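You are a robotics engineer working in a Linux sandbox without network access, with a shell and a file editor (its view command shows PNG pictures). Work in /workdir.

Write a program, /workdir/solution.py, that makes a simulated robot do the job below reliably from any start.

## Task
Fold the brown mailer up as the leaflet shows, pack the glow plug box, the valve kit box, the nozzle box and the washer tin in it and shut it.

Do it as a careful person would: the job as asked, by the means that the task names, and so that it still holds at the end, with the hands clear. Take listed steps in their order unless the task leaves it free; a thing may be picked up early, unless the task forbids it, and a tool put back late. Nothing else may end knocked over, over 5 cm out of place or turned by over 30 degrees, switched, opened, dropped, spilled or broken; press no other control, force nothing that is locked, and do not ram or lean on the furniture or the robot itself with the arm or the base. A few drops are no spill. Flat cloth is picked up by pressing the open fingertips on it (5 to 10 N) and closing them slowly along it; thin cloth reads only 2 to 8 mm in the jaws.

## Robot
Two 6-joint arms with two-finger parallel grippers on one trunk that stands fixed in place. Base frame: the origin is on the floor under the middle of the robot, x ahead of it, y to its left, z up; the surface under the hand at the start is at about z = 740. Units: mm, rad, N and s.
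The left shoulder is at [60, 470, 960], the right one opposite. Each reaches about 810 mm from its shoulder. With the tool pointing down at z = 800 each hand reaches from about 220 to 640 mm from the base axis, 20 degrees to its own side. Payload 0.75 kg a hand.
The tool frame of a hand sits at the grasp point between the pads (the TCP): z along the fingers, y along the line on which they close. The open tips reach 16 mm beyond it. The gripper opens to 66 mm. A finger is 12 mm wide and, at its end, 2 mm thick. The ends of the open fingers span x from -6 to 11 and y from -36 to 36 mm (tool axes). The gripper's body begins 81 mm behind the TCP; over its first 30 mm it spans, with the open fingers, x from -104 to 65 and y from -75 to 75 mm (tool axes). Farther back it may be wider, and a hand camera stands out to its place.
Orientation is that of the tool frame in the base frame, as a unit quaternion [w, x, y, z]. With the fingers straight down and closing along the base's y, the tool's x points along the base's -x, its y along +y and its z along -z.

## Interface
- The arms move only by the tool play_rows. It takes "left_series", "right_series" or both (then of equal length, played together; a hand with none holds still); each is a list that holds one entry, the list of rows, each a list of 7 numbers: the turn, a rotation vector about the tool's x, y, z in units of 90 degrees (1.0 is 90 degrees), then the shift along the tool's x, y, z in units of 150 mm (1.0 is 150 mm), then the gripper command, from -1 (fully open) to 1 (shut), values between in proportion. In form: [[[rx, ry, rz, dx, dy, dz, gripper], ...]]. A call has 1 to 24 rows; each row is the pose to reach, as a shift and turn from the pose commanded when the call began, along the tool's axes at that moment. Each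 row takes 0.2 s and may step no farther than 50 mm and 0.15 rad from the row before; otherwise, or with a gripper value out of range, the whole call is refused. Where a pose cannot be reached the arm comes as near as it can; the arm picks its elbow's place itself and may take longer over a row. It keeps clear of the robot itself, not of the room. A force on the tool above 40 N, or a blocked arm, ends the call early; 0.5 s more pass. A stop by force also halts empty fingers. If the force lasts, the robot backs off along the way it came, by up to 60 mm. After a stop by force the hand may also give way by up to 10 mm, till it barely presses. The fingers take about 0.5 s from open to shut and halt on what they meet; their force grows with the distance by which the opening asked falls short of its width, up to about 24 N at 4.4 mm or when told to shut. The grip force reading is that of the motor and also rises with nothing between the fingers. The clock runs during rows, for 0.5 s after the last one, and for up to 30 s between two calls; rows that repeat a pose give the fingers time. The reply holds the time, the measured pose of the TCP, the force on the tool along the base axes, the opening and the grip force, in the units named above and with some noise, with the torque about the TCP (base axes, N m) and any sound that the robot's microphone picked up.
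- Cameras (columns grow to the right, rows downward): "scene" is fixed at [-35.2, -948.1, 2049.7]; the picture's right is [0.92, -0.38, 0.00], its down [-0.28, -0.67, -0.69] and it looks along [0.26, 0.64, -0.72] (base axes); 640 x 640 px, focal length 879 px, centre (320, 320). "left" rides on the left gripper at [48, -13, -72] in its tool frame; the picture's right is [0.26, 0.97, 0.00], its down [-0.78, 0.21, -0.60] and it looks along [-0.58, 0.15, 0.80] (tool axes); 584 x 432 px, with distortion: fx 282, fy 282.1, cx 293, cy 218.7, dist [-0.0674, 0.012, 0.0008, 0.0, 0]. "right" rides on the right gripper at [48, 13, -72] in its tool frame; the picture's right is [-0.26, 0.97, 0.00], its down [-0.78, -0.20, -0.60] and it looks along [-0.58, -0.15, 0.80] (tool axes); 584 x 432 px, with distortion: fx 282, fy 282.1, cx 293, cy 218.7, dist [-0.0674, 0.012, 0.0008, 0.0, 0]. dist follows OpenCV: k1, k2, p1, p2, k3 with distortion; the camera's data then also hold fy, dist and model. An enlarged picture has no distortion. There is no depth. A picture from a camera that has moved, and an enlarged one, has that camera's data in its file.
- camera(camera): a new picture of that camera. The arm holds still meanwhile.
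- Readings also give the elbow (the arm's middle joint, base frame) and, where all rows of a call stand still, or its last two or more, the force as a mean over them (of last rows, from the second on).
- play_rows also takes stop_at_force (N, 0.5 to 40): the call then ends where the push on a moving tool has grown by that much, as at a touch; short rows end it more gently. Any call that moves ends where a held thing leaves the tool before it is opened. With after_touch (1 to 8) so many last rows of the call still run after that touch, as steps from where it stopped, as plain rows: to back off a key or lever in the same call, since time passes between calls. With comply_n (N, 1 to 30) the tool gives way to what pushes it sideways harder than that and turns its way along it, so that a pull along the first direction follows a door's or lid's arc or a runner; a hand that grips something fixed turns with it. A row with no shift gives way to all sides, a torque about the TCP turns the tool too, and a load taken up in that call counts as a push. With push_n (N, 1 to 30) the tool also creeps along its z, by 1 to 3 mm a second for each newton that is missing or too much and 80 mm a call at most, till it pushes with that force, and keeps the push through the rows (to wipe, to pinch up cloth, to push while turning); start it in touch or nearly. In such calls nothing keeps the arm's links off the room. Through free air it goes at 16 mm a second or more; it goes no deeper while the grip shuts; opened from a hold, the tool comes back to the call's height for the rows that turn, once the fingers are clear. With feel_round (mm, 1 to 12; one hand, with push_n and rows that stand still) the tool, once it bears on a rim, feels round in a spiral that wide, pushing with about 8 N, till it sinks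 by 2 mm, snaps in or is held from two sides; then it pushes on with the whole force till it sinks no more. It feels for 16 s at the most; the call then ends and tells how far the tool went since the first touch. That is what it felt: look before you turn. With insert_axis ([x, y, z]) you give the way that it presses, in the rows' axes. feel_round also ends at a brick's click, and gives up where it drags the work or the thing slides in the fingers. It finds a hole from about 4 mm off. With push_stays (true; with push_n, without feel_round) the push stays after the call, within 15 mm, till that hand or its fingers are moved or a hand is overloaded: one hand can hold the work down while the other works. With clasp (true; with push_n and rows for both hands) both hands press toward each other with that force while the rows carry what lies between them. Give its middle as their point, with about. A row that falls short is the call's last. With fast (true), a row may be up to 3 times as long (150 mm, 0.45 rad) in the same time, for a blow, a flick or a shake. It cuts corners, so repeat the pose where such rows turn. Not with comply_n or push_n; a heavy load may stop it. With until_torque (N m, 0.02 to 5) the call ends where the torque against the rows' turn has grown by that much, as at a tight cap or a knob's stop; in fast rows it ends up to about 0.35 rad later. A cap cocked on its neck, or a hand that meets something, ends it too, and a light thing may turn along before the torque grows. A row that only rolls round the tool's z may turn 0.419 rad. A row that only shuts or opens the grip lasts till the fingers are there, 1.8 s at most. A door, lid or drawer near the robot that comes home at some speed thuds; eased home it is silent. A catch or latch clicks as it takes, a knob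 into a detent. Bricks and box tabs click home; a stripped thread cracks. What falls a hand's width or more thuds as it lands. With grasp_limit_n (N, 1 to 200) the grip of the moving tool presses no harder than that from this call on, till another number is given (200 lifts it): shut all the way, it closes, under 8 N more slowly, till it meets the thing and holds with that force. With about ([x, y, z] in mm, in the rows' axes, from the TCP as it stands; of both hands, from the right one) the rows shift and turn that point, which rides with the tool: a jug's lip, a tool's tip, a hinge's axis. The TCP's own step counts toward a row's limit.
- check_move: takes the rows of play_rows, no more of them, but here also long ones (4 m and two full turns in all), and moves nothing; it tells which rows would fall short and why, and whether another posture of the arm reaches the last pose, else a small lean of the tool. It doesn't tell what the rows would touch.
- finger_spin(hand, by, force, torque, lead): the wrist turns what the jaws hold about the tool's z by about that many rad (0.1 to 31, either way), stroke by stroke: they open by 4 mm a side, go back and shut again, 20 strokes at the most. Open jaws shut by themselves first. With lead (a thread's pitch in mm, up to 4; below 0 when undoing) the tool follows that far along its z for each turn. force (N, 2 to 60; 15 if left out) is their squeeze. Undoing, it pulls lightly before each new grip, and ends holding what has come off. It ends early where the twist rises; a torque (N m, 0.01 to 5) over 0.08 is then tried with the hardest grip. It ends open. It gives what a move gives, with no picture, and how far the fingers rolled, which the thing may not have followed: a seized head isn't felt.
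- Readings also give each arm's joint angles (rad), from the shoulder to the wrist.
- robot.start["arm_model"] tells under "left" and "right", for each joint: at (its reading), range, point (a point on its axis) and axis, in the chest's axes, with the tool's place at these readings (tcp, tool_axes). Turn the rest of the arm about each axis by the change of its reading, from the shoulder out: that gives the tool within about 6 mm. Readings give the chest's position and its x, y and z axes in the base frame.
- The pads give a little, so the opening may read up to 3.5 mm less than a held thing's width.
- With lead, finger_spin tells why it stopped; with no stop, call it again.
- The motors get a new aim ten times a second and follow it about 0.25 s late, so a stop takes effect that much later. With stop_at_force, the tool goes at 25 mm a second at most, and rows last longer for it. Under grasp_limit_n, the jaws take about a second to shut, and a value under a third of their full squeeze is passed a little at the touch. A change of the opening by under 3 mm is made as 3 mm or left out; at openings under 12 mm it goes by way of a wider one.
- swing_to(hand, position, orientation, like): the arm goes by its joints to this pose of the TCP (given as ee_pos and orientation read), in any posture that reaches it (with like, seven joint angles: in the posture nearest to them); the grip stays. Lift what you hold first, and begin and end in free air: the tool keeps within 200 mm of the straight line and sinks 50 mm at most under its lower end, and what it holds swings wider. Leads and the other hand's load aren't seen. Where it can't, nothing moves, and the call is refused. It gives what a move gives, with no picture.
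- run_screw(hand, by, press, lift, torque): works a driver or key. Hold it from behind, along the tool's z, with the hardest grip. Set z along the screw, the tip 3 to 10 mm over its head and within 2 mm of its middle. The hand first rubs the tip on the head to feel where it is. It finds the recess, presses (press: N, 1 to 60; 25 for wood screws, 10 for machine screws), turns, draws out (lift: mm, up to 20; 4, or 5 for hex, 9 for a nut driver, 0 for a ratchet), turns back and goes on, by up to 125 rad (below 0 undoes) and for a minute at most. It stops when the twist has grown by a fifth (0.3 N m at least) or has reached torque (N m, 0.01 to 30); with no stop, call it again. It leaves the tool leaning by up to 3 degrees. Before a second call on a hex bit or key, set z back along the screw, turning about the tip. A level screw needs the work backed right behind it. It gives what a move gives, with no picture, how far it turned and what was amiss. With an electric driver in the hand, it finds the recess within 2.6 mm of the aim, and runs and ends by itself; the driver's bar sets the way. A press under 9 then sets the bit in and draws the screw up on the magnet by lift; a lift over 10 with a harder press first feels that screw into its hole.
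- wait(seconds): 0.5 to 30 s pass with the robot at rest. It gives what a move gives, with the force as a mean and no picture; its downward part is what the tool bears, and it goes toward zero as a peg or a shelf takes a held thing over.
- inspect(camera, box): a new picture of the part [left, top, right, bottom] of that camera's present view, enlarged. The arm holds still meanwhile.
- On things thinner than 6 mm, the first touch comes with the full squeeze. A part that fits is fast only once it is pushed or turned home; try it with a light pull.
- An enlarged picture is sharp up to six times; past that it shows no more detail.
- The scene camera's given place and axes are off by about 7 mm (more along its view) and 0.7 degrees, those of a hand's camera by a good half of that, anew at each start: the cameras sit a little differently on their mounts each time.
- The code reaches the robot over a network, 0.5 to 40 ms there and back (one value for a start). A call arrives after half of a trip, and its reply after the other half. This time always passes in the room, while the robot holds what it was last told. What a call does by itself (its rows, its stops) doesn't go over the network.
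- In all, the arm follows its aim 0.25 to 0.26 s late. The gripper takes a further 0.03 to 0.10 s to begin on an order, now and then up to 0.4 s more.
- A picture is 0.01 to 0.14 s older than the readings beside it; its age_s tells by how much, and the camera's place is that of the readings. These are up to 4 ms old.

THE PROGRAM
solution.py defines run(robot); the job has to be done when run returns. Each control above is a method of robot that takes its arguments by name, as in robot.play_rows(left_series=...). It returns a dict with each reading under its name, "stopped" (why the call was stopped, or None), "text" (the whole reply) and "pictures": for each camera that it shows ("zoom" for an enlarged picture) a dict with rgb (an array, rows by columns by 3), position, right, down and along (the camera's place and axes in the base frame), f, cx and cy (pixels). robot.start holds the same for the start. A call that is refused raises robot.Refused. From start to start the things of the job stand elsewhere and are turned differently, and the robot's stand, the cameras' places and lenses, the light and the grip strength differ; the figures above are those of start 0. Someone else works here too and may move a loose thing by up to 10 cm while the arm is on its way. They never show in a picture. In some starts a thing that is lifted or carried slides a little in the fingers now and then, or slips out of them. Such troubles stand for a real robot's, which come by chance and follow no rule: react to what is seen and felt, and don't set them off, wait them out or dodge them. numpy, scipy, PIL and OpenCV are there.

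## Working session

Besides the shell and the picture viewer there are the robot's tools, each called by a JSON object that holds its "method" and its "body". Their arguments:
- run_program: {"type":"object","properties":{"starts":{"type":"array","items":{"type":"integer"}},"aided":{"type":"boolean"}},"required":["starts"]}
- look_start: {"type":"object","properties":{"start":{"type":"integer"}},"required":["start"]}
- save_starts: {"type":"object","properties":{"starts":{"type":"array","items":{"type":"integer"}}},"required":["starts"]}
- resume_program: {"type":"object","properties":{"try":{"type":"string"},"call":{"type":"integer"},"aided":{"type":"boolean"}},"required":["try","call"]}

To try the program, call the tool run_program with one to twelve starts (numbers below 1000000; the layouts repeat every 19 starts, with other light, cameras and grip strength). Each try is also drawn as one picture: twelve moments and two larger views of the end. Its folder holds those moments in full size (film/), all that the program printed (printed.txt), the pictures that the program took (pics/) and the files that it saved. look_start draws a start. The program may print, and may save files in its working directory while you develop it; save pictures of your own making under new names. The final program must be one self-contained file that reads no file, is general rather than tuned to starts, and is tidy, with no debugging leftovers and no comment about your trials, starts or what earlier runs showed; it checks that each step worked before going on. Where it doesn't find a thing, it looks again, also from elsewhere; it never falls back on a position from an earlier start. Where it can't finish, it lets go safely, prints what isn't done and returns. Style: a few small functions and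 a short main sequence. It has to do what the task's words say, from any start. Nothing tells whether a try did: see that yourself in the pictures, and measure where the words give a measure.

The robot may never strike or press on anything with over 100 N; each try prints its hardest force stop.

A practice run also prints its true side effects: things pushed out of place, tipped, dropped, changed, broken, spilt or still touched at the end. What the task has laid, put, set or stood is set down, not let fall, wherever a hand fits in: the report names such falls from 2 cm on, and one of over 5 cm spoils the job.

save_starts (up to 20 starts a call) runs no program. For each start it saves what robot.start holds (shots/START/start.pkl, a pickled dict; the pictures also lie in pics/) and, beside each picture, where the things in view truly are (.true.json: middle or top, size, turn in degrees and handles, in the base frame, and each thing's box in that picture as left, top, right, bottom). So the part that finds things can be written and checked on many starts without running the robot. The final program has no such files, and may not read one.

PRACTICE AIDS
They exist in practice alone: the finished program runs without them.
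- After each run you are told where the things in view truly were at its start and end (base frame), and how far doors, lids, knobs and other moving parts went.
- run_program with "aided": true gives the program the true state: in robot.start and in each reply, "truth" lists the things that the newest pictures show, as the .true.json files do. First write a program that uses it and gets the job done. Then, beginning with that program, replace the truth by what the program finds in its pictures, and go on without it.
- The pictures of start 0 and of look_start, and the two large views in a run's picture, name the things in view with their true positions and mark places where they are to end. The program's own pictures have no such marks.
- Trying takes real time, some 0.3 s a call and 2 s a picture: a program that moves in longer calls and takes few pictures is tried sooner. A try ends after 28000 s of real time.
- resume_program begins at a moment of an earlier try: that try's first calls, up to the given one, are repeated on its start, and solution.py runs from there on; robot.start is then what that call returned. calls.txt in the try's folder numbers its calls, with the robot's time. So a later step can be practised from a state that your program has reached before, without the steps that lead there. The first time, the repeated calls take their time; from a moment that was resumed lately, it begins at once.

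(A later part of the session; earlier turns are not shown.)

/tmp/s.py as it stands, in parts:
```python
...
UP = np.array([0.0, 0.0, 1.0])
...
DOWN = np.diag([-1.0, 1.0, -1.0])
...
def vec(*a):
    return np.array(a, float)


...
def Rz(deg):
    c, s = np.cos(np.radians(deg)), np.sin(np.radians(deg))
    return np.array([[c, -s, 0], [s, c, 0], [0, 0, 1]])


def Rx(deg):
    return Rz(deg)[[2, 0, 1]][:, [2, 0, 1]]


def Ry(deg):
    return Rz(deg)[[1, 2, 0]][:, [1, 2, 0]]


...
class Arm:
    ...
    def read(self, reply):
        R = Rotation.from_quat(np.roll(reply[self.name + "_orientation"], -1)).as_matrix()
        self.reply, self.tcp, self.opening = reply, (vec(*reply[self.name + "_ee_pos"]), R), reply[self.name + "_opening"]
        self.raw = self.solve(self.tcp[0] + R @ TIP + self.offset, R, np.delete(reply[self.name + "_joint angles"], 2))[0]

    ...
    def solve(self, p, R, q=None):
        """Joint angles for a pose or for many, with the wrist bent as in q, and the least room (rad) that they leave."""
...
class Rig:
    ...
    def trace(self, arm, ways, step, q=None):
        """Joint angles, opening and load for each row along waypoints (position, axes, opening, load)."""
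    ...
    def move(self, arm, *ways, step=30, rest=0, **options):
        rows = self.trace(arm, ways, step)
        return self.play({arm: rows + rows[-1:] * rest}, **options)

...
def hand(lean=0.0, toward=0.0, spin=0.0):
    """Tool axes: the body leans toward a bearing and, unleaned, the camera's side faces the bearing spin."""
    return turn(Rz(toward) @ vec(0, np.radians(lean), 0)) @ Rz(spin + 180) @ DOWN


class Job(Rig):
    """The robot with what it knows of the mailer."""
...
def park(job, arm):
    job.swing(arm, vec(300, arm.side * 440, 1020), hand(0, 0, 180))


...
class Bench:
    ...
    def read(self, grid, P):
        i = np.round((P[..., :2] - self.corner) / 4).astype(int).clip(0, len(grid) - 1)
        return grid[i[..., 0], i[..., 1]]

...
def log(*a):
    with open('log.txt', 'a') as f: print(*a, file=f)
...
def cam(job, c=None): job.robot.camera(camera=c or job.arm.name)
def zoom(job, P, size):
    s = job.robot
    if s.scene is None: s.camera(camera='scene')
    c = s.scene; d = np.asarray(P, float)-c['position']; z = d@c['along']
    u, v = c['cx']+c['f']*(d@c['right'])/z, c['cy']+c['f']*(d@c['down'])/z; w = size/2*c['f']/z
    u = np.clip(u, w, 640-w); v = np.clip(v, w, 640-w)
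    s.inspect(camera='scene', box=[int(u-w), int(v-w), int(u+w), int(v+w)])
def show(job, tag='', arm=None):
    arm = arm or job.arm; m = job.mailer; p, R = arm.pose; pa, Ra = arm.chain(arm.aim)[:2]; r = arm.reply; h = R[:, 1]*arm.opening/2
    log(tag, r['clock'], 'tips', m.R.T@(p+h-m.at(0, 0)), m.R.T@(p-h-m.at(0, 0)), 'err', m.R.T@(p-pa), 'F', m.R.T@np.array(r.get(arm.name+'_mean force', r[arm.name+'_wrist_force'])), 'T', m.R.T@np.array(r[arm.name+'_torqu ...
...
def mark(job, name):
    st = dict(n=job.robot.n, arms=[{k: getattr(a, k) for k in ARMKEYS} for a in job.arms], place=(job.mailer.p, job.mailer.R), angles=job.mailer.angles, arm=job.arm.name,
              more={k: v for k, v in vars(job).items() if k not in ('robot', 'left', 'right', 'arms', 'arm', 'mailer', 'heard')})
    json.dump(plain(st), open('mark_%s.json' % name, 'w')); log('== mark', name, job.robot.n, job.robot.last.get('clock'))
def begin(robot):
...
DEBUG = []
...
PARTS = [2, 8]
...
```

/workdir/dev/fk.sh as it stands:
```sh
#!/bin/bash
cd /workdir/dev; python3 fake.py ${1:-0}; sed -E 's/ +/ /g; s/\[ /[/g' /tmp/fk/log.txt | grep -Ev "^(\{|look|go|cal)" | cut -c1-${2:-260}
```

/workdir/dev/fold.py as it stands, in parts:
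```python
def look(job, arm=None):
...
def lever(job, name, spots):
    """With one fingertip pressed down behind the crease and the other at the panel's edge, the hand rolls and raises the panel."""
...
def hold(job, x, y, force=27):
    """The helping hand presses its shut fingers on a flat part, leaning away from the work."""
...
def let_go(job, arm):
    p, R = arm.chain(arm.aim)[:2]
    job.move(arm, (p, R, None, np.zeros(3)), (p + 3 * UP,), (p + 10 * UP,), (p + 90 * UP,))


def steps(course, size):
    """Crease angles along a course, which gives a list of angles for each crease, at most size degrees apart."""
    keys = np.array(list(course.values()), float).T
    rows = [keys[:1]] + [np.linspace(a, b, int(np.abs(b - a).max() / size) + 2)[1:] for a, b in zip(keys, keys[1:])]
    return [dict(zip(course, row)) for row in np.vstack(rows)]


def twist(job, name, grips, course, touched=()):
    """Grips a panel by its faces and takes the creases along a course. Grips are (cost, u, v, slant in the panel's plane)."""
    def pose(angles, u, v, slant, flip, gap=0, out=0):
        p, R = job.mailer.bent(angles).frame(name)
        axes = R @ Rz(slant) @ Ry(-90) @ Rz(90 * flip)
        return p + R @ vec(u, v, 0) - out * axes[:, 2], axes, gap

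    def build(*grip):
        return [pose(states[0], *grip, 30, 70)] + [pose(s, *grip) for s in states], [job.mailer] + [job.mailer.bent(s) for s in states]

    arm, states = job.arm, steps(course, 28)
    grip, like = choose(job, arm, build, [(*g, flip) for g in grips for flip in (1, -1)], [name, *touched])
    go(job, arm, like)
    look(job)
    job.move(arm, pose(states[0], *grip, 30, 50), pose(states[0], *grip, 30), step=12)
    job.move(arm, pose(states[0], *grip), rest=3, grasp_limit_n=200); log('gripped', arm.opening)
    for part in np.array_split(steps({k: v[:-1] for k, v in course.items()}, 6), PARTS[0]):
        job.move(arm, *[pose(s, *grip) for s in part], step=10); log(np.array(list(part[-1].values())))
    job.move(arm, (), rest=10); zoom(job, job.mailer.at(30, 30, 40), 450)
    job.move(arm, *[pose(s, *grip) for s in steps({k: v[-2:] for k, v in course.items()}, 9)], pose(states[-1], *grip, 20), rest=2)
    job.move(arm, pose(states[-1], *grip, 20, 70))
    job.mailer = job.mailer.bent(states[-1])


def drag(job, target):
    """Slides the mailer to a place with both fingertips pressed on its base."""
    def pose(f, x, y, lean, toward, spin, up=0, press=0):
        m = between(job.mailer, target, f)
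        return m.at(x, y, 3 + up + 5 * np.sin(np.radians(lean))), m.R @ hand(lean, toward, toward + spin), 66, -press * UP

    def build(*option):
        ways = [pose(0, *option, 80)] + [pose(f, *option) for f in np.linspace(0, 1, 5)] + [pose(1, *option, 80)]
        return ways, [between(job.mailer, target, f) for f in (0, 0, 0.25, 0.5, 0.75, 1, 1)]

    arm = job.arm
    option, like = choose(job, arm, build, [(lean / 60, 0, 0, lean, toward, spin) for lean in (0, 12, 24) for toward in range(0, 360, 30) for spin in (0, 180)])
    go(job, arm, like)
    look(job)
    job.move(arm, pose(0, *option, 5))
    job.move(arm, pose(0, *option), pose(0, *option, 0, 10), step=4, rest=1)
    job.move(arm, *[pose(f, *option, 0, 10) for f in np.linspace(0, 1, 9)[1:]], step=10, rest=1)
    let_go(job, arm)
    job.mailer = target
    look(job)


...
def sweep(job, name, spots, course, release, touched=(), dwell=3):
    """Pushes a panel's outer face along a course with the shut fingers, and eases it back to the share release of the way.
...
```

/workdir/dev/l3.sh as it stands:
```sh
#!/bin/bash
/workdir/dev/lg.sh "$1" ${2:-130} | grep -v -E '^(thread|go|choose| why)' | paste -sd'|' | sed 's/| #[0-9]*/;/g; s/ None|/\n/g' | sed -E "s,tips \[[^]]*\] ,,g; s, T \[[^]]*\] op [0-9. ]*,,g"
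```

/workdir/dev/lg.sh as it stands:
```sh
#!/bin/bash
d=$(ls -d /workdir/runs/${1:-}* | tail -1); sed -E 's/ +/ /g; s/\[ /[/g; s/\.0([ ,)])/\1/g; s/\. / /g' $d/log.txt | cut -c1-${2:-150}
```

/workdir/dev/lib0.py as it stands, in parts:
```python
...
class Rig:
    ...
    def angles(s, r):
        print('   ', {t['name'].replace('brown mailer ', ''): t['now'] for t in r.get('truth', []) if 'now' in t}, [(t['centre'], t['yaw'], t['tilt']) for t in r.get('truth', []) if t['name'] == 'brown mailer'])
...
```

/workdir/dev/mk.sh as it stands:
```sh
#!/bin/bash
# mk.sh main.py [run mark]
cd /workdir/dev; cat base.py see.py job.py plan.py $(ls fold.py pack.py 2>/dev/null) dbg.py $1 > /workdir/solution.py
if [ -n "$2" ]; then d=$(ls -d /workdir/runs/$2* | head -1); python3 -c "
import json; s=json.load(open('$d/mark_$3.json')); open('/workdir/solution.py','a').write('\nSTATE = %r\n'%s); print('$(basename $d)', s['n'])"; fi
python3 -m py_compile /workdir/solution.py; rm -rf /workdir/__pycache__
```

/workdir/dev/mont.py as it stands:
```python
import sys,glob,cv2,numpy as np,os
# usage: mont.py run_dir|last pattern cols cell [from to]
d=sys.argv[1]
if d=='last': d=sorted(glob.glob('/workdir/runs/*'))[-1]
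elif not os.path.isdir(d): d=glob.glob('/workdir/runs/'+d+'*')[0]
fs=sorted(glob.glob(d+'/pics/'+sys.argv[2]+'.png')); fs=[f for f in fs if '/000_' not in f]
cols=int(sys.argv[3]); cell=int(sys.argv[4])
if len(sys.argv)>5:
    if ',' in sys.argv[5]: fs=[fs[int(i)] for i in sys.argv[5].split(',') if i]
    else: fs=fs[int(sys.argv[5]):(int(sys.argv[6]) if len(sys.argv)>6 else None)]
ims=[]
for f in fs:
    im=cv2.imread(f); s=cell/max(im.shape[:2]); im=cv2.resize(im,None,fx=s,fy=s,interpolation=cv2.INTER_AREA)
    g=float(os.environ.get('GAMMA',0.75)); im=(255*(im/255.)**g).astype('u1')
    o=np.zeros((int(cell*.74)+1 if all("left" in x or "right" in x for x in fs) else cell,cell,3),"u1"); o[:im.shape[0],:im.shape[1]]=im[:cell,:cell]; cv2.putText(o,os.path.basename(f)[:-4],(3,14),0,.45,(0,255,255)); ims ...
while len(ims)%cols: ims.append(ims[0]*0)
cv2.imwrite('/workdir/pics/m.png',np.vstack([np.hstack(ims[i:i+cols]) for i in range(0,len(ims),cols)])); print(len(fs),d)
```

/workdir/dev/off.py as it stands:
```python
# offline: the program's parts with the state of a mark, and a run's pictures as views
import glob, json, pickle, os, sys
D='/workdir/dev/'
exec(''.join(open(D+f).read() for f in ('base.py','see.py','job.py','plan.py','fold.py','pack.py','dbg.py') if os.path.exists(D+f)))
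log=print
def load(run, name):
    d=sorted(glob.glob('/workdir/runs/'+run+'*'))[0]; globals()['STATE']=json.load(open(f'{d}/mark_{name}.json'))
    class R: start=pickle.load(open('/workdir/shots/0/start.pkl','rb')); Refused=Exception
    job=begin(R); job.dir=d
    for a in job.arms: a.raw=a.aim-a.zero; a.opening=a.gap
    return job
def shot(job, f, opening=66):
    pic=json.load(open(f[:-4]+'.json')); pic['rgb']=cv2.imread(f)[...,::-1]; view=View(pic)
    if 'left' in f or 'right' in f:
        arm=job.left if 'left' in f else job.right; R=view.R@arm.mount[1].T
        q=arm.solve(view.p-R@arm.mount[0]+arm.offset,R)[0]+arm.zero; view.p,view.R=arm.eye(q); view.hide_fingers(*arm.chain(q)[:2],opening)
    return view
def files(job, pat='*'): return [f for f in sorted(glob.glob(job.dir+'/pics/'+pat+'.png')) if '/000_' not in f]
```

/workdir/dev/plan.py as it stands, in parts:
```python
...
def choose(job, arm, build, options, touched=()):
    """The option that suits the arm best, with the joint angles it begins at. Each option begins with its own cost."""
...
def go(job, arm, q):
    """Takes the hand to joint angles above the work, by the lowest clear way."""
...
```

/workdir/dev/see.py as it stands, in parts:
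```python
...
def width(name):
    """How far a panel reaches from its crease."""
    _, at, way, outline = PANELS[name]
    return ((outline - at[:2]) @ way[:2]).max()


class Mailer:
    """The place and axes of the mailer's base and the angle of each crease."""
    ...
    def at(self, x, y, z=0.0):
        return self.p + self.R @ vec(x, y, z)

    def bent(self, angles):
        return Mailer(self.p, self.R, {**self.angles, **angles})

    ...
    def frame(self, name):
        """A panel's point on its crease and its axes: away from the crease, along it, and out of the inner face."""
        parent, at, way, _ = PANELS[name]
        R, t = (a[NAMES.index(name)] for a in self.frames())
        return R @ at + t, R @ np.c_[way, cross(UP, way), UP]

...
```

```bash
cd /workdir/dev; ./l3.sh; python3 mont.py last '*zoom*' 6 260 0 6
```

```text
 #224 LIW=34 LFE=87 LBE=90 FW=72 x=396 y=200 z=741 yaw=4; BW=74|look 0.89 92 [4.9 3.3 1 ] -1 F=71 B=72 FE=87 BE=90 I=35|== mark il 230 499.2|look 0.82 116 [-1 0.4 0 ] -0.4 F=71 B=73 FE=86 BE=89 I=33; LIW=71 LWT=10 LOW=2| 513.5 [1.2 171 49.4] err [1.2 2 1 ] F [0.7 2.2 -3.7]; LIW=38 LOW=0| 516.3 [0.8 134.6 83.6] err [0.8 -1.1 1.7] F [1.1 0.1 -4 ]| 519 [-0.2 83.3 93 ] err [-0.3 0.9 1.1] F [-4.8 4.6 1 ]| 520.9 [1.4 52.5 67.1] err [1.3 0.2 1.1] F [-2.5 4.2 1.6]| 522.9 [-0.2 57.3 39.9] err [-0.2 -0.5 0.9] F [-4.9 5 1.9]; LWT=-1| 525.7 [-0 81.5 23.1] err [-0.1 0.7 0.7] F [0.9 0.3 2.8]|peak 529.3 [-0.6 82.1 23 ] err [-0.7 1.3 0.5] F [0.2 0.4 2.5]|== mark so 249 None
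6 /workdir/runs/053_start0
```

View /workdir/pics/m.png

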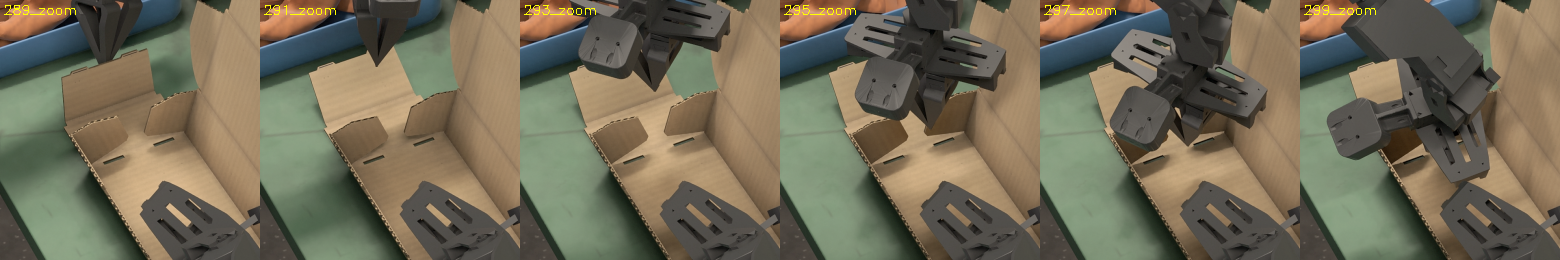

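```bash
cd /workdir/dev; cat >> fold.py <<'EOF'


def roll_over(job, side):
    """One finger bends the inner wall over the ears while the other backs the outer wall, till the two walls are pinched together."""
    def state(row):
        return job.mailer.bent(dict(zip(names, row)))

    def pose(row, v, pitch, flip, out=0):
        (p, R), (foot, wall) = state(row).frame(names[2]), state(row).frame(names[0])
        axes = job.mailer.R @ Rz(90 if side == "L" else -90) @ Ry(row[4]) @ Rx(pitch)
        across = axes[:, 0]
        tip = p + R @ vec(row[3], v, -1.5 + 2.4 * min(0, R[:, 2] @ across))
        gap = min(66, ((tip - foot) @ wall[:, 2] + 1.5) / max(0.01, -wall[:, 2] @ across))
        return tip + across * gap / 2 + out * axes[:, 2], axes @ Rz(90 * flip) @ DOWN, gap

    def build(*option):
        return [pose(course[0], *option, 50)] + [pose(row, *option) for row in course], [job.mailer, *map(state, course)]

    arm, names = job.arm, [part + side for part in ("outer", "top", "inner")]
    course = np.array([(job.mailer.angles[names[0]] - 8, 4, job.mailer.angles[names[2]], 38, 40), (62, 6, 52, 38, 40), (88, 8, 62, 38, 42),
                       (90, 20, 72, 40, 36), (90, 45, 80, 42, 20), (90, 65, 90, 44, 8), (90, 85, 93, 44, 0)])
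    option, like = choose(job, arm, build, [(abs(v) / 30 + abs(pitch) / 30, v, pitch, flip) for v, pitch, flip in
                                            product((0, -12, 12), (0, -10, 10, -20, 20, -30, 30), (1, -1))], names + ["front ear" + side, "back ear" + side])
    go(job, arm, like)
    look(job)
    job.move(arm, pose(course[0], *option), step=15)
    fine = np.vstack([np.linspace(a, b, 6)[1:] for a, b in zip(course, course[1:])])
    for part in np.array_split(fine, PARTS[0]):
        job.move(arm, *[pose(row, *option) for row in part], step=10)
        if 'parts' in DEBUG: zoom(job, job.mailer.at(0, 70, 40), 260); show(job, '')
    job.move(arm, (None, None, 0), rest=3); show(job, 'pinch')
    job.move(arm, (None, None, 0, -25 * UP), rest=3); show(job, 'down')
    job.move(arm, (None, None, 0, 0 * UP), (None, None, 40), rest=2)
    job.move(arm, (*pose(course[-1], *option, 80)[:2], 66))
    job.mailer = state((90, 90, 90))
EOF
sed -i 's/job.move(arm, (), rest=10); zoom.*/job.move(arm, (), rest=5)/' fold.py
cat > m10.py <<'EOF'
def run(robot):
    job = begin(robot); L, Rt = job.arms; PARTS[0] = 3
    S = lambda *rows: dict(zip(('outerL', 'topL', 'innerL'), zip(*rows)))
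    twist(job, 'innerL', [(abs(s) / 40 + abs(v) / 40, 38, v, s) for s in (0, -15, 15, -30, 30) for v in (0, -15, 15)], S((0, 3, 47), (10, 10, 90), (45, 8, 62), (72, 5, 48), (34, 5, 47)))
    look(job); mark(job, 'tws'); PARTS[0] = 6; DEBUG[:] = ['parts']
    roll_over(job, 'L'); cam(job); zoom(job, job.mailer.at(0, 70, 40), 200)
    mark(job, 'so')
EOF
./mk.sh m10.py 053 il; ./fk.sh 0 300| grep -E 'ok|FAIL|why|choose' | cut -c1-300
```

```text
053_start0 230
0 FAILED Failed('the left hand has no way to get there') [('run', 1031), ('twist', 797), ('choose', 657)]
choose 6 None
 why (38, 0, 0, -1) ['room=10.5', 'room=16.0', '99.0[0.2 0.3 2.2 0.3 0.6 -3.1]', '', '', '', '', '', '']
 why (38, 0, 0, 1) ['room=10.5', 'room=16.0', '', 'lid=7.5', 'flap=7.4', 'flap=7.2', 'flap=8.8', 'flap=8.8', '']
```

```bash
cd /workdir/dev; python3 - <<'EOF'
s=open('fold.py').read()
a=s.index("def twist("); b=s.index("def drag(")
s=s[:a]+'''def twist(job, name, grips, course, touched=()):
    """Grips a panel by its faces and takes the creases along a course. Grips are (cost, u, v, slant in the panel's plane)."""
    def pose(angles, u, v, slant, flip, gap=0, out=0):
        p, R = job.mailer.bent(angles).frame(name)
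        axes = R @ Rz(slant) @ Ry(-90) @ Rz(90 * flip)
        return p + R @ vec(u, v, 0) - out * axes[:, 2], axes, gap

    def astride(out, *grip):
        p, R, gap = pose(states[0], *grip, 36, out)
        now, then = (p + width(name) * R[:, 0] for p, R in (job.mailer.frame(name), job.mailer.bent(states[0]).frame(name)))
        return p + now - then, R, gap

    def build(*grip):
        return [astride(70, *grip), astride(0, *grip)] + [pose(s, *grip) for s in states], [job.mailer.bent(s) for s in [{}, {}] + states]

    arm, states = job.arm, steps(course, 28)
    grip, like = choose(job, arm, build, [(*g, flip) for g in grips for flip in (1, -1)], [name, *touched])
    go(job, arm, like)
    look(job)
    job.move(arm, astride(50, *grip), astride(0, *grip), step=12)
    job.move(arm, (None, None, 18), pose(states[0], *grip, 9), step=5, rest=1)
    job.move(arm, pose(states[0], *grip), rest=3, grasp_limit_n=200); log('gripped', arm.opening)
    for part in np.array_split(steps({k: v[:-1] for k, v in course.items()}, 6), PARTS[0]):
        job.move(arm, *[pose(s, *grip) for s in part], step=10); log(np.array(list(part[-1].values())))
    job.move(arm, (), rest=5)
    job.move(arm, *[pose(s, *grip) for s in steps({k: v[-2:] for k, v in course.items()}, 9)], pose(states[-1], *grip, 20), rest=2)
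    job.move(arm, pose(states[-1], *grip, 20, 70))
    job.mailer = job.mailer.bent(states[-1])


'''+s[b:]
open('fold.py','w').write(s)
EOF
cat > m10.py <<'EOF'
def run(robot):
    job = begin(robot); L, Rt = job.arms; PARTS[0] = 3; m = job.mailer
    let_go(job, Rt); park(job, Rt)
    drag(job, Mailer(m.at(45, 0), Rz(35) @ m.R, m.angles))
    hold(job, 0, -180); mark(job, 'turned')
    S = lambda *rows: dict(zip(('outerL', 'topL', 'innerL'), zip(*rows)))
    twist(job, 'innerL', [(abs(s) / 40 + abs(v) / 40, 38, v, s) for s in (0, -15, 15, -30, 30) for v in (0, -15, 15)], S((2, 6, 62), (10, 10, 90), (45, 8, 62), (72, 5, 48), (34, 5, 47)))
    look(job); mark(job, 'tws'); PARTS[0] = 6; DEBUG[:] = ['parts']
    roll_over(job, 'L'); cam(job); zoom(job, job.mailer.at(0, 70, 40), 200)
    mark(job, 'so')
EOF
./mk.sh m10.py 053 il; ./fk.sh 0 300| grep -E 'ok|FAIL|why|choose|thread' | cut -c1-300
```

```text
053_start0 230
0 FAILED Failed('the right hand cannot reach [543.  60. 829.]') [('run', 1038), ('hold', 770), ('move', 179), ('trace', 152)]
choose 0.0 [0, 0, 0, 0, 0]
thread 101.53 [(1.4, 50, -159, -174), (99.8, 40, -159, -159)]
```

```bash
cd /workdir/dev; cat > /tmp/t.py <<'EOF'
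exec(open('/workdir/dev/off.py').read())
job=load('053','il'); a=job.right; np.set_printoptions(precision=2); print(a.links,a.points[1],a.offset, job.left.links)
for d in (600,650,700,730):
  for lean in (28,40,50,62,75):
    p=a.points[1]+a.offset+Rz(50)@vec(d,0,0); p[2]=746
    q,room=a.solve(p,hand(lean,230,230)); print(d,lean,round(q[4],2),round(room,2),end=' | ')
  print()
EOF
python3 /tmp/t.py
```

```text
(305.88602452547576, 299.9550966427686, 0.19593148782175476) [  60.  -470.1  960. ] [-18.71  -4.61  -0.  ] (305.80891092314494, 300.03429803048795, 0.19591164151796656)
600 28 0.44 0.39 | 600 40 0.07 0.43 | 600 50 0.23 -0.09 | 600 62 0.57 -0.09 | 600 75 0.92 -0.09 | 
650 28 0.61 0.23 | 650 40 0.22 0.3 | 650 50 0.08 -0.09 | 650 62 0.43 -0.09 | 650 75 0.77 -0.09 | 
700 28 0.93 -0.08 | 700 40 0.42 0.13 | 700 50 0.09 0.17 | 700 62 0.26 -0.09 | 700 75 0.6 -0.09 | 
730 28 1.05 -0.38 | 730 40 0.61 -0.05 | 730 50 0.23 0.05 | 730 62 0.14 -0.09 | 730 75 0.48 -0.09 | 
```

```bash
cd /workdir/dev; cat maps2.py | tail -8; python3 maps2.py 4 5 12 13 15 17
```

```text
    t=[t for t in T if t['name']=='brown mailer'][0]; m=Mailer(vec(*t['centre']),Rz(t['yaw']+90))
    for _,_,_,o in PANELS.values(): cv2.polylines(im,[np.array([px(*m.at(*p)[:2]) for p in o])],True,(255,255,255))
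    for t in T:
        if 'size' in t and 'centre' in t and 'mailer' not in t['name']:
            cv2.polylines(im,[np.array([px(*(vec(*t['centre'])+Rz(t['yaw'])@vec(a*t['size'][0]/2,b*t['size'][1]/2,0))[:2]) for a,b in((1,1),(1,-1),(-1,-1),(-1,1))])],True,(0,255,255))
    cv2.putText(im,str(n),(5,20),0,.7,(0,255,255),2); ims.append(im)
while len(ims)%3: ims.append(ims[0]*0)
cv2.imwrite('../pics/m.png',np.vstack([np.hstack(ims[i:i+3]) for i in range(0,len(ims),3)]))
```

View /workdir/pics/m.png

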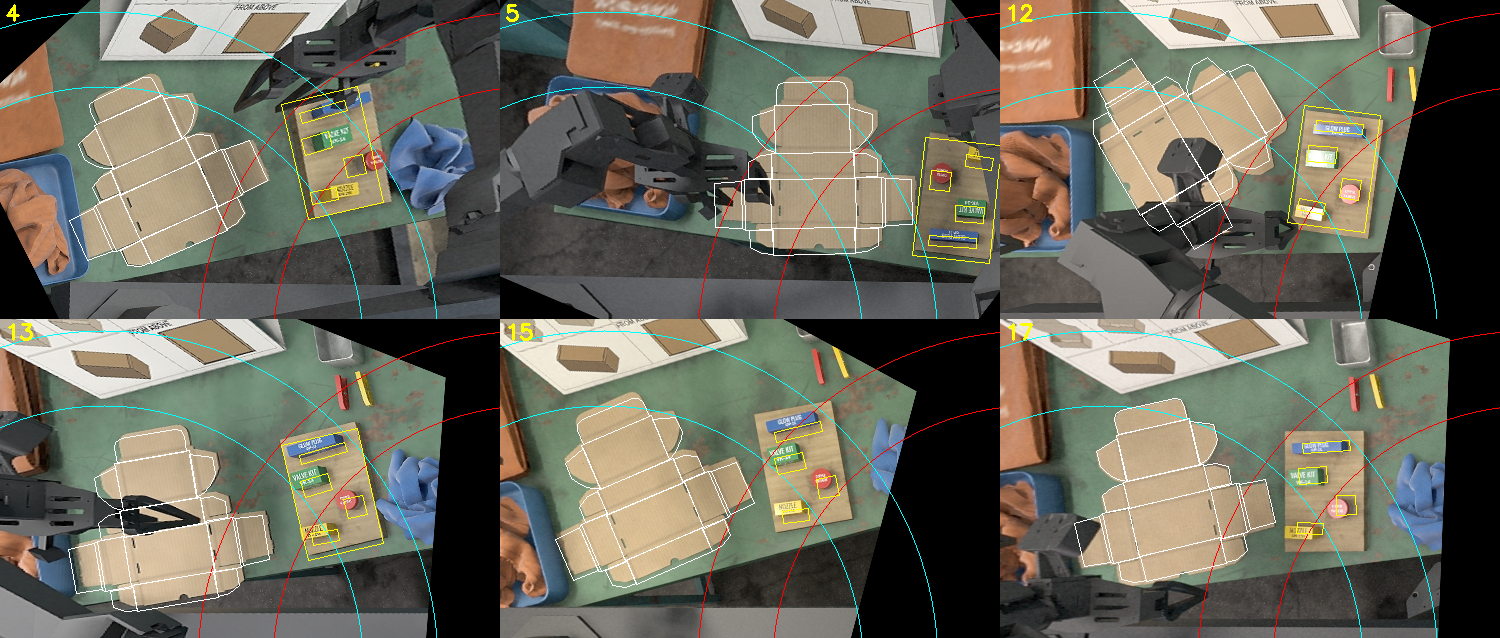

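```bash
cd /workdir/dev; cat > reh.py <<'EOF'
exec(open('/workdir/dev/off.py').read())
import copy
COST=[]
def log(*a):
    if a[0]=='choose': COST.append(a[1])
    elif a[0]=='thread': COST.append(a[1]/2)
    if VERB: print(*a)
VERB=False
def go(job,arm,q): arm.aim=q; arm.raw=q-arm.zero; arm.gap=66
look=zoom=show=cam=dbg=lambda *a,**k:None
def _move(job,arm,*ways,step=30,**k):
    q,arm.gap,arm.load=job.trace(arm,ways,30)[-1]; arm.aim=q; arm.raw=q-arm.zero; arm.opening=max(arm.gap,2.5); return True
Job.move=_move; Job.take=lambda *a:None
def fresh(r,beta,phi=-40,angles={}):
    job=load('053','il'); job.robot.wait=lambda **k:None; job.bench.clear=job.bench.clear*0+300
    job.mailer=Mailer(vec(60,470,740)+Rz(phi)@vec(r,0,0),Rz(phi+beta)).bent(angles)
    a=job.right; go(job,a,a.solve(vec(300,-440,1020),hand(0,0,180))[0]); return job
def scan(title,f,angles,rs=(330,400,470,540),betas=range(-45,106,15)):
    print(title,'  '.join('%d'%b for b in betas) if title.endswith(':') else '')
    for r in rs:
        out=[]
        for b in betas:
            COST.clear()
            try: f(fresh(r,b,angles=angles)); out.append('%d'%min(9,max(COST)))
            except Failed: out.append('-')
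        print(' ',r,''.join(out),end='')
    print()
EOF
sed -i 's/^    if a\[0\]==.choose.: COST/    if not isinstance(a[0],str): return\n&/' reh.py
cat > /tmp/t.py <<'EOF'
exec(open('/workdir/dev/reh.py').read())
explain=lambda *a:None
e='back earL'; S = lambda *rows: dict(zip(('back', e), zip(*rows))); W = lambda *rows: dict(zip(('outerL', 'topL', 'innerL'), zip(*rows)))
scan('lever front:',lambda j:lever(j,'front',(-40,40)),{})
scan('lever ear',lambda j:lever(j,e,(7,)),{'front':36})
scan('lever inner',lambda j:lever(j,'innerL',(0,)),{'front':36})
A={'front':36,'innerL':35}
scan('tw1',lambda j:twist(j, e, [(abs(s + 37) / 20, 18, v, s) for s in (-30, -35, -40, -45, -50) for v in (0, -6)], S((0, 56), (25, 56), (50, 50), (70, 40), (92, 30), (44, 30)), ['back', 'wingL']),{**A,e:36})
scan('tw2',lambda j:twist(j, e, [(abs(s + 55) / 20, u, v, s) for s in (-45, -50, -55, -60) for u in (24, 30) for v in (2, -3)], S((44, 30), (60, 15), (80, 0), (100, 0), (118, 0), (134, 0), (69, 10)), ['back', 'wingL']),{**A,e:30,'back':44})
scan('sw back 68',lambda j:sweep(j,'lid', [(0, (30, 20, -5, -10), (70, 30))], {'back': (58, 152)}, 0.15, ['wingL', 'back', 'flap']),{**A,'back':68})
scan('sw back 44',lambda j:sweep(j,'lid', [(0, (70, 45, 0, -10), (112, 70, 50, 30))], {'back': (36, 152)}, 0.3, ['wingL', 'back', 'flap']),{**A,'back':44})
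B={'back':76,'innerL':35,'front':80}
scan('sw front',lambda j:sweep(j,'front', [(0, 44, 45)], {'front': (32, 150)}, 0.35),{**B,'front':36})
scan('sw b ear',lambda j:sweep(j,e, [(0, (42, 38), 16)], {e: (-12, 160)}, 0.5),B)
scan('sw f ear',lambda j:sweep(j,'front earL', [(0, (42, 38), -16)], {'front earL': (-12, 160)}, 0.5),B)
C={**B,e:85,'front earL':85}
scan('tw side',lambda j:twist(j, 'innerL', [(abs(s) / 40 + abs(v) / 40, 38, v, s) for s in (0, -15, 15, -30, 30,40) for v in (0, -15, 15)], W((2, 6, 62), (10, 10, 90), (45, 8, 62), (72, 5, 48), (34, 5, 47))),C)
scan('roll',lambda j:roll_over(j,'L'),{**C,'outerL':34,'innerL':47})
EOF
time python3 /tmp/t.py | paste - - | expand -t 14
```

```text
lever front: -45  -30  -15  0  15  30  45  60  75  90  105              330 0001----100  400 00000110000  470 00000000000  540 112-2110000
lever ear       330 0000000001-  400 00000000000  470 21000100000  540 ---12222211
lever inner     330 00000001---  400 000000001--  470 -100000000-  540 --100000000
tw1             330 -----------  400 -----------  470 -----------  540 -----------
tw2             330 ----444----  400 -----444---  470 ------4----  540 ------4----
sw back 68      330 0-100000000  400 ---11000000  470 46422100000  540 9--73210000
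sw back 44      330 11111000000  400 33221110000  470 87432210000  540 ---84321000
sw front        330 00114411100  400 00011111000  470 00000000001  540 00000000111
sw b ear        330 --1-1011469  400 432211112-6  470 86322111--2  540 997432122--
sw f ear        330 00000025---  400 00000012-77  470 10000001--1  540 5310000---1
tw side         330 111111-----  400 1111114----  470 --1011123--  540 --110111014
roll            330 1000-144---  400 -1002212---  470 --1011312--  540 ---10131114
real	4m23.110s
user	3m56.701s
sys	0m26.533s
```

```bash
cd /workdir/dev; wc -l *.py *.sh; cat base.py
```

```text
    24 a2.py
    27 a3.py
    24 a4.py
    29 a5.py
    27 a6.py
   190 base.py
   111 dbg.py
    36 e1.py
    20 e10.py
    21 e11.py
    39 e12.py
    29 e2.py
    20 e3.py
    20 e4.py
    17 e5.py
    24 e6.py
    27 e7.py
    25 e8.py
    31 e9.py
    56 fake.py
   225 fold.py
   150 job.py
    26 kin0.py
    88 lib0.py
     9 m1.py
    10 m10.py
    20 m2.py
     9 m3.py
    12 m4.py
    14 m5.py
     4 m6.py
     8 m7.py
    11 m8.py
    12 m9.py
    15 maps.py
    18 maps2.py
    17 mont.py
    18 off.py
   225 old_fold.py
     7 ov.py
   112 plan.py
    28 reh.py
   245 see.py
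     4 t1.py
    19 t2.py
    18 t3.py
    30 t4.py
     6 t5.py
    30 t6.py
    12 t7.py
    67 vis0.py
     2 fk.sh
     2 l2.sh
     2 l3.sh
     2 lg.sh
     6 mk.sh
  2280 total
from itertools import product

import cv2
import numpy as np
from scipy import ndimage
from scipy.optimize import least_squares
from scipy.spatial import cKDTree
from scipy.spatial.distance import cdist
from scipy.spatial.transform import Rotation, Slerp

TABLE = 740.0
TIP = np.array([3.0, 0.0, 15.5])
UP = np.array([0.0, 0.0, 1.0])
FINGER = np.array([[x, y, z] for z, xs, ys in ((0, (-6, 6), (0, 2.5)), (-70, (-28, 28), (0, 26))) for x in xs for y in ys], float)
DOWN = np.diag([-1.0, 1.0, -1.0])
GIVE = np.array([10.0, 3.35, 3.0, 15.0, 12.0, 70.0]) * 1e-3


class Failed(Exception):
    """A step that could not be done."""


def vec(*a):
    return np.array(a, float)


def turn(v):
    return Rotation.from_rotvec(v).as_matrix()


def rotvec(R):
    return Rotation.from_matrix(R).as_rotvec()


def Rz(deg):
    c, s = np.cos(np.radians(deg)), np.sin(np.radians(deg))
    return np.array([[c, -s, 0], [s, c, 0], [0, 0, 1]])


def Rx(deg):
    return Rz(deg)[[2, 0, 1]][:, [2, 0, 1]]


def Ry(deg):
    return Rz(deg)[[1, 2, 0]][:, [1, 2, 0]]


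def cross(a, b):
    return a[..., [1, 2, 0]] * b[..., [2, 0, 1]] - a[..., [2, 0, 1]] * b[..., [1, 2, 0]]


class Arm:
    """One arm. Poses are those of the point between the fingertips, corrected by the joints' zero errors."""

    def __init__(self, name, start):
        model, six = start["arm_model"][name], [0, 1, 3, 4, 5, 6]
        chest = vec(*start["chest position"])
        self.name, self.side = name, 1 if name == "left" else -1
        self.q0, self.limits = np.array(model["at"])[six], np.array(model["range"])[six]
        self.points, axes = np.array(model["point"])[six] + chest, np.array(model["axis"], float)[six]
        self.axes = axes / np.linalg.norm(axes, axis=1)[:, None]
        self.R0 = Rotation.from_matrix(np.array(model["tool_axes"]).T).as_matrix()
        self.p0 = np.array(model["tcp"]) + chest + self.R0 @ TIP
        self.zero, self.offset, self.lean, self.load = np.zeros(6), np.zeros(3), np.zeros(6), np.zeros(3)
        tip, _, _, (_, shoulder, elbow, _, wrist, _) = self.chain(np.zeros(6))
        upper = elbow - shoulder
        self.wrist, self.links = tip - wrist, (np.linalg.norm(upper), np.linalg.norm(wrist - elbow), np.arctan2(upper[0], upper[2]))
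        self.read(start)
        self.resync()
        view = View(start["pictures"][name])
        self.mount = self.lens = (self.R0.T @ (view.p - self.p0), self.R0.T @ view.R)

    def read(self, reply):
        R = Rotation.from_quat(np.roll(reply[self.name + "_orientation"], -1)).as_matrix()
        self.reply, self.tcp, self.opening = reply, (vec(*reply[self.name + "_ee_pos"]), R), reply[self.name + "_opening"]
        self.raw = self.solve(self.tcp[0] + R @ TIP + self.offset, R, np.delete(reply[self.name + "_joint angles"], 2))[0]

    def resync(self):
        self.cmd, self.aim, self.load, self.gap = self.tcp, self.q, np.zeros(3), self.opening

    @property
    def q(self):
        return self.raw + self.zero

    @property
    def pose(self):
        return self.chain(self.q)[:2]

    def chain(self, q):
        """Tip position, tool axes, joint axes and joint points."""
        R, t, axes, points = np.eye(3), np.zeros(3), [], []
        for E, axis, point in zip(turn(self.axes * (q - self.q0)[:, None]), self.axes, self.points):
            axes.append(R @ axis)
            points.append(R @ point + t)
            t, R = t + R @ (point - E @ point), R @ E
        return R @ self.p0 + t + self.offset, R @ self.R0, np.array(axes), np.array(points) + self.offset

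    def eye(self, q):
        """Place and axes of the hand's camera."""
        p, R = self.chain(q)[:2]
        return p + R @ self.lens[0], R @ self.lens[1]

    def solve(self, p, R, q=None):
        """Joint angles for a pose or for many, with the wrist bent as in q, and the least room (rad) that they leave."""
        (x, y, z), (upper, fore, crook) = (p - R @ self.wrist - self.points[1] - self.offset).T, self.links
        bend, s = (x * x + y * y + z * z - upper ** 2 - fore ** 2) / (2 * upper * fore), 1 if q is None or q[4] >= 0 else -1
        bearing, elbow = np.arctan2(y, x), np.arccos(np.clip(bend, -1, 1))
        rise = np.arctan2(np.hypot(x, y), z) - np.arctan2(fore * np.sin(elbow), upper + fore * np.cos(elbow))
        M = (turn(np.multiply.outer(-rise - elbow, (0, 1, 0))) @ turn(np.multiply.outer(-bearing, UP)) @ R).T
        q = vec(-self.side * bearing, rise - crook, elbow + crook, -self.side * np.arctan2(s * M[2, 1], s * M[2, 0]),
                s * np.arccos(np.clip(M[2, 2], -1, 1)), -self.side * np.arctan2(s * M[1, 2], -s * M[0, 2])).T
        return q, np.minimum(np.minimum(q - self.limits[:, 0], self.limits[:, 1] - q).min(-1), elbow - 0.2 + np.minimum(0, 1 - bend))

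    def order(self, q, load):
        """The TCP pose to command so that the sagging, sticking joints end at q and press with load."""
        p, R, axes, points = self.chain(q)
        weight = lambda at, kg: -9.81e-3 * kg * cross(axes, at - points)[:, 2]
        torque = (weight((points[1] + points[2]) / 2, 0.8) * vec(0, 1, 0, 0, 0, 0)
                  + weight((points[2] + points[4]) / 2, 0.75) * vec(0, 1, 1, 0, 0, 0)
                  + weight(p - R @ vec(13, 0, 130), 0.9) - cross(axes, p - points) @ load / 1000)
        sag = GIVE * torque + vec(0, -0.0037, 0, 0, -0.001, 0)
        friction = vec(4.6, 3 + 1.25 * abs(torque[1]), 7.6, 2, 2, 5) * 1e-3
        p, R = self.chain(q - self.zero - sag + friction * self.lean)[:2]
        return p - R @ TIP - self.offset, R


class Rig:
    """Both arms and the calls that move them."""

    def __init__(self, robot):
        self.robot, self.heard = robot, ""
        self.left, self.right = self.arms = [Arm(name, robot.start) for name in ("left", "right")]

    def take(self, reply):
        for arm in self.arms:
            arm.read(reply)
        self.heard += reply["text"]
        return reply

    def trace(self, arm, ways, step, q=None):
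        """Joint angles, opening and load for each row along waypoints (position, axes, opening, load)."""
        q = arm.aim if q is None else q
        (p, R), gap, load, rows = arm.chain(q)[:2], arm.gap, arm.load, []
        for way in ways:
            p1, R1, gap1, load1 = [b if a is None else a for a, b in zip((*way, *[None] * 4), (p, R, gap, load))]
            d = rotvec(R.T @ R1)
            n = int(max(1, np.ceil(np.linalg.norm(p1 - p) / step), np.ceil(np.linalg.norm(d) / min(0.11, step / 90)),
                        np.ceil(np.linalg.norm(load1 - load) / 8)))
            for f in np.arange(1, n + 1) / n:
                before, (q, room) = q, arm.solve(p + (p1 - p) * f, R @ turn(d * f), q)
                if room < 0.03 or np.abs(q - before).max() > 0.8:
                    raise Failed(f"the {arm.name} hand cannot reach {np.round(p1)}")
                rows.append((q, gap + (gap1 - gap) * f, load + (load1 - load) * f))
            p, R, gap, load = p1, R1, gap1, load1
        return rows

    def play(self, plans, **options):
        """Runs rows of joint angles for one or both arms."""
        n = max(map(len, plans.values()))
        for first in range(0, n, 24):
            series = {}
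            for arm, rows in plans.items():
                (p0, R0), out = arm.cmd, []
                for k in range(first, min(n, first + 24)):
                    q, arm.gap, arm.load = rows[min(k, len(rows) - 1)]
                    arm.lean, arm.aim = np.clip(arm.lean + (q - arm.aim) / 0.002, -1, 1), q
                    p, R = arm.cmd = arm.order(q, arm.load)
                    grip = np.clip(1 - arm.gap / 33, -1, 1)
                    out.append(np.r_[rotvec(R0.T @ R) / (np.pi / 2), R0.T @ (p - p0) / 150, grip].tolist())
                series[arm.name + "_series"] = [out]
            reply = self.take(self.robot.play_rows(**series, **options))
            if reply["stopped"] or "out of reach" in reply["text"]:
                for arm in plans:
                    arm.resync()
                return False
        return True

    def move(self, arm, *ways, step=30, rest=0, **options):
        rows = self.trace(arm, ways, step)
        return self.play({arm: rows + rows[-1:] * rest}, **options)

    def swing(self, arm, p, R, like=None):
        """Goes by the joints to a pose in free air."""
        q, room = arm.solve(p, R, like)
        if room < 0.03:
            raise Failed(f"the {arm.name} hand cannot reach {np.round(p)}")
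        arm.lean, arm.aim, arm.load = np.sign(q - arm.q), q, np.zeros(3)
        p, R = arm.cmd = arm.order(q, arm.load)
        self.take(self.robot.swing_to(hand=arm.name, position=p.tolist(), like=np.insert(q, 2, 0).tolist(),
                                      orientation=np.roll(Rotation.from_matrix(R).as_quat(), 1).tolist()))
```

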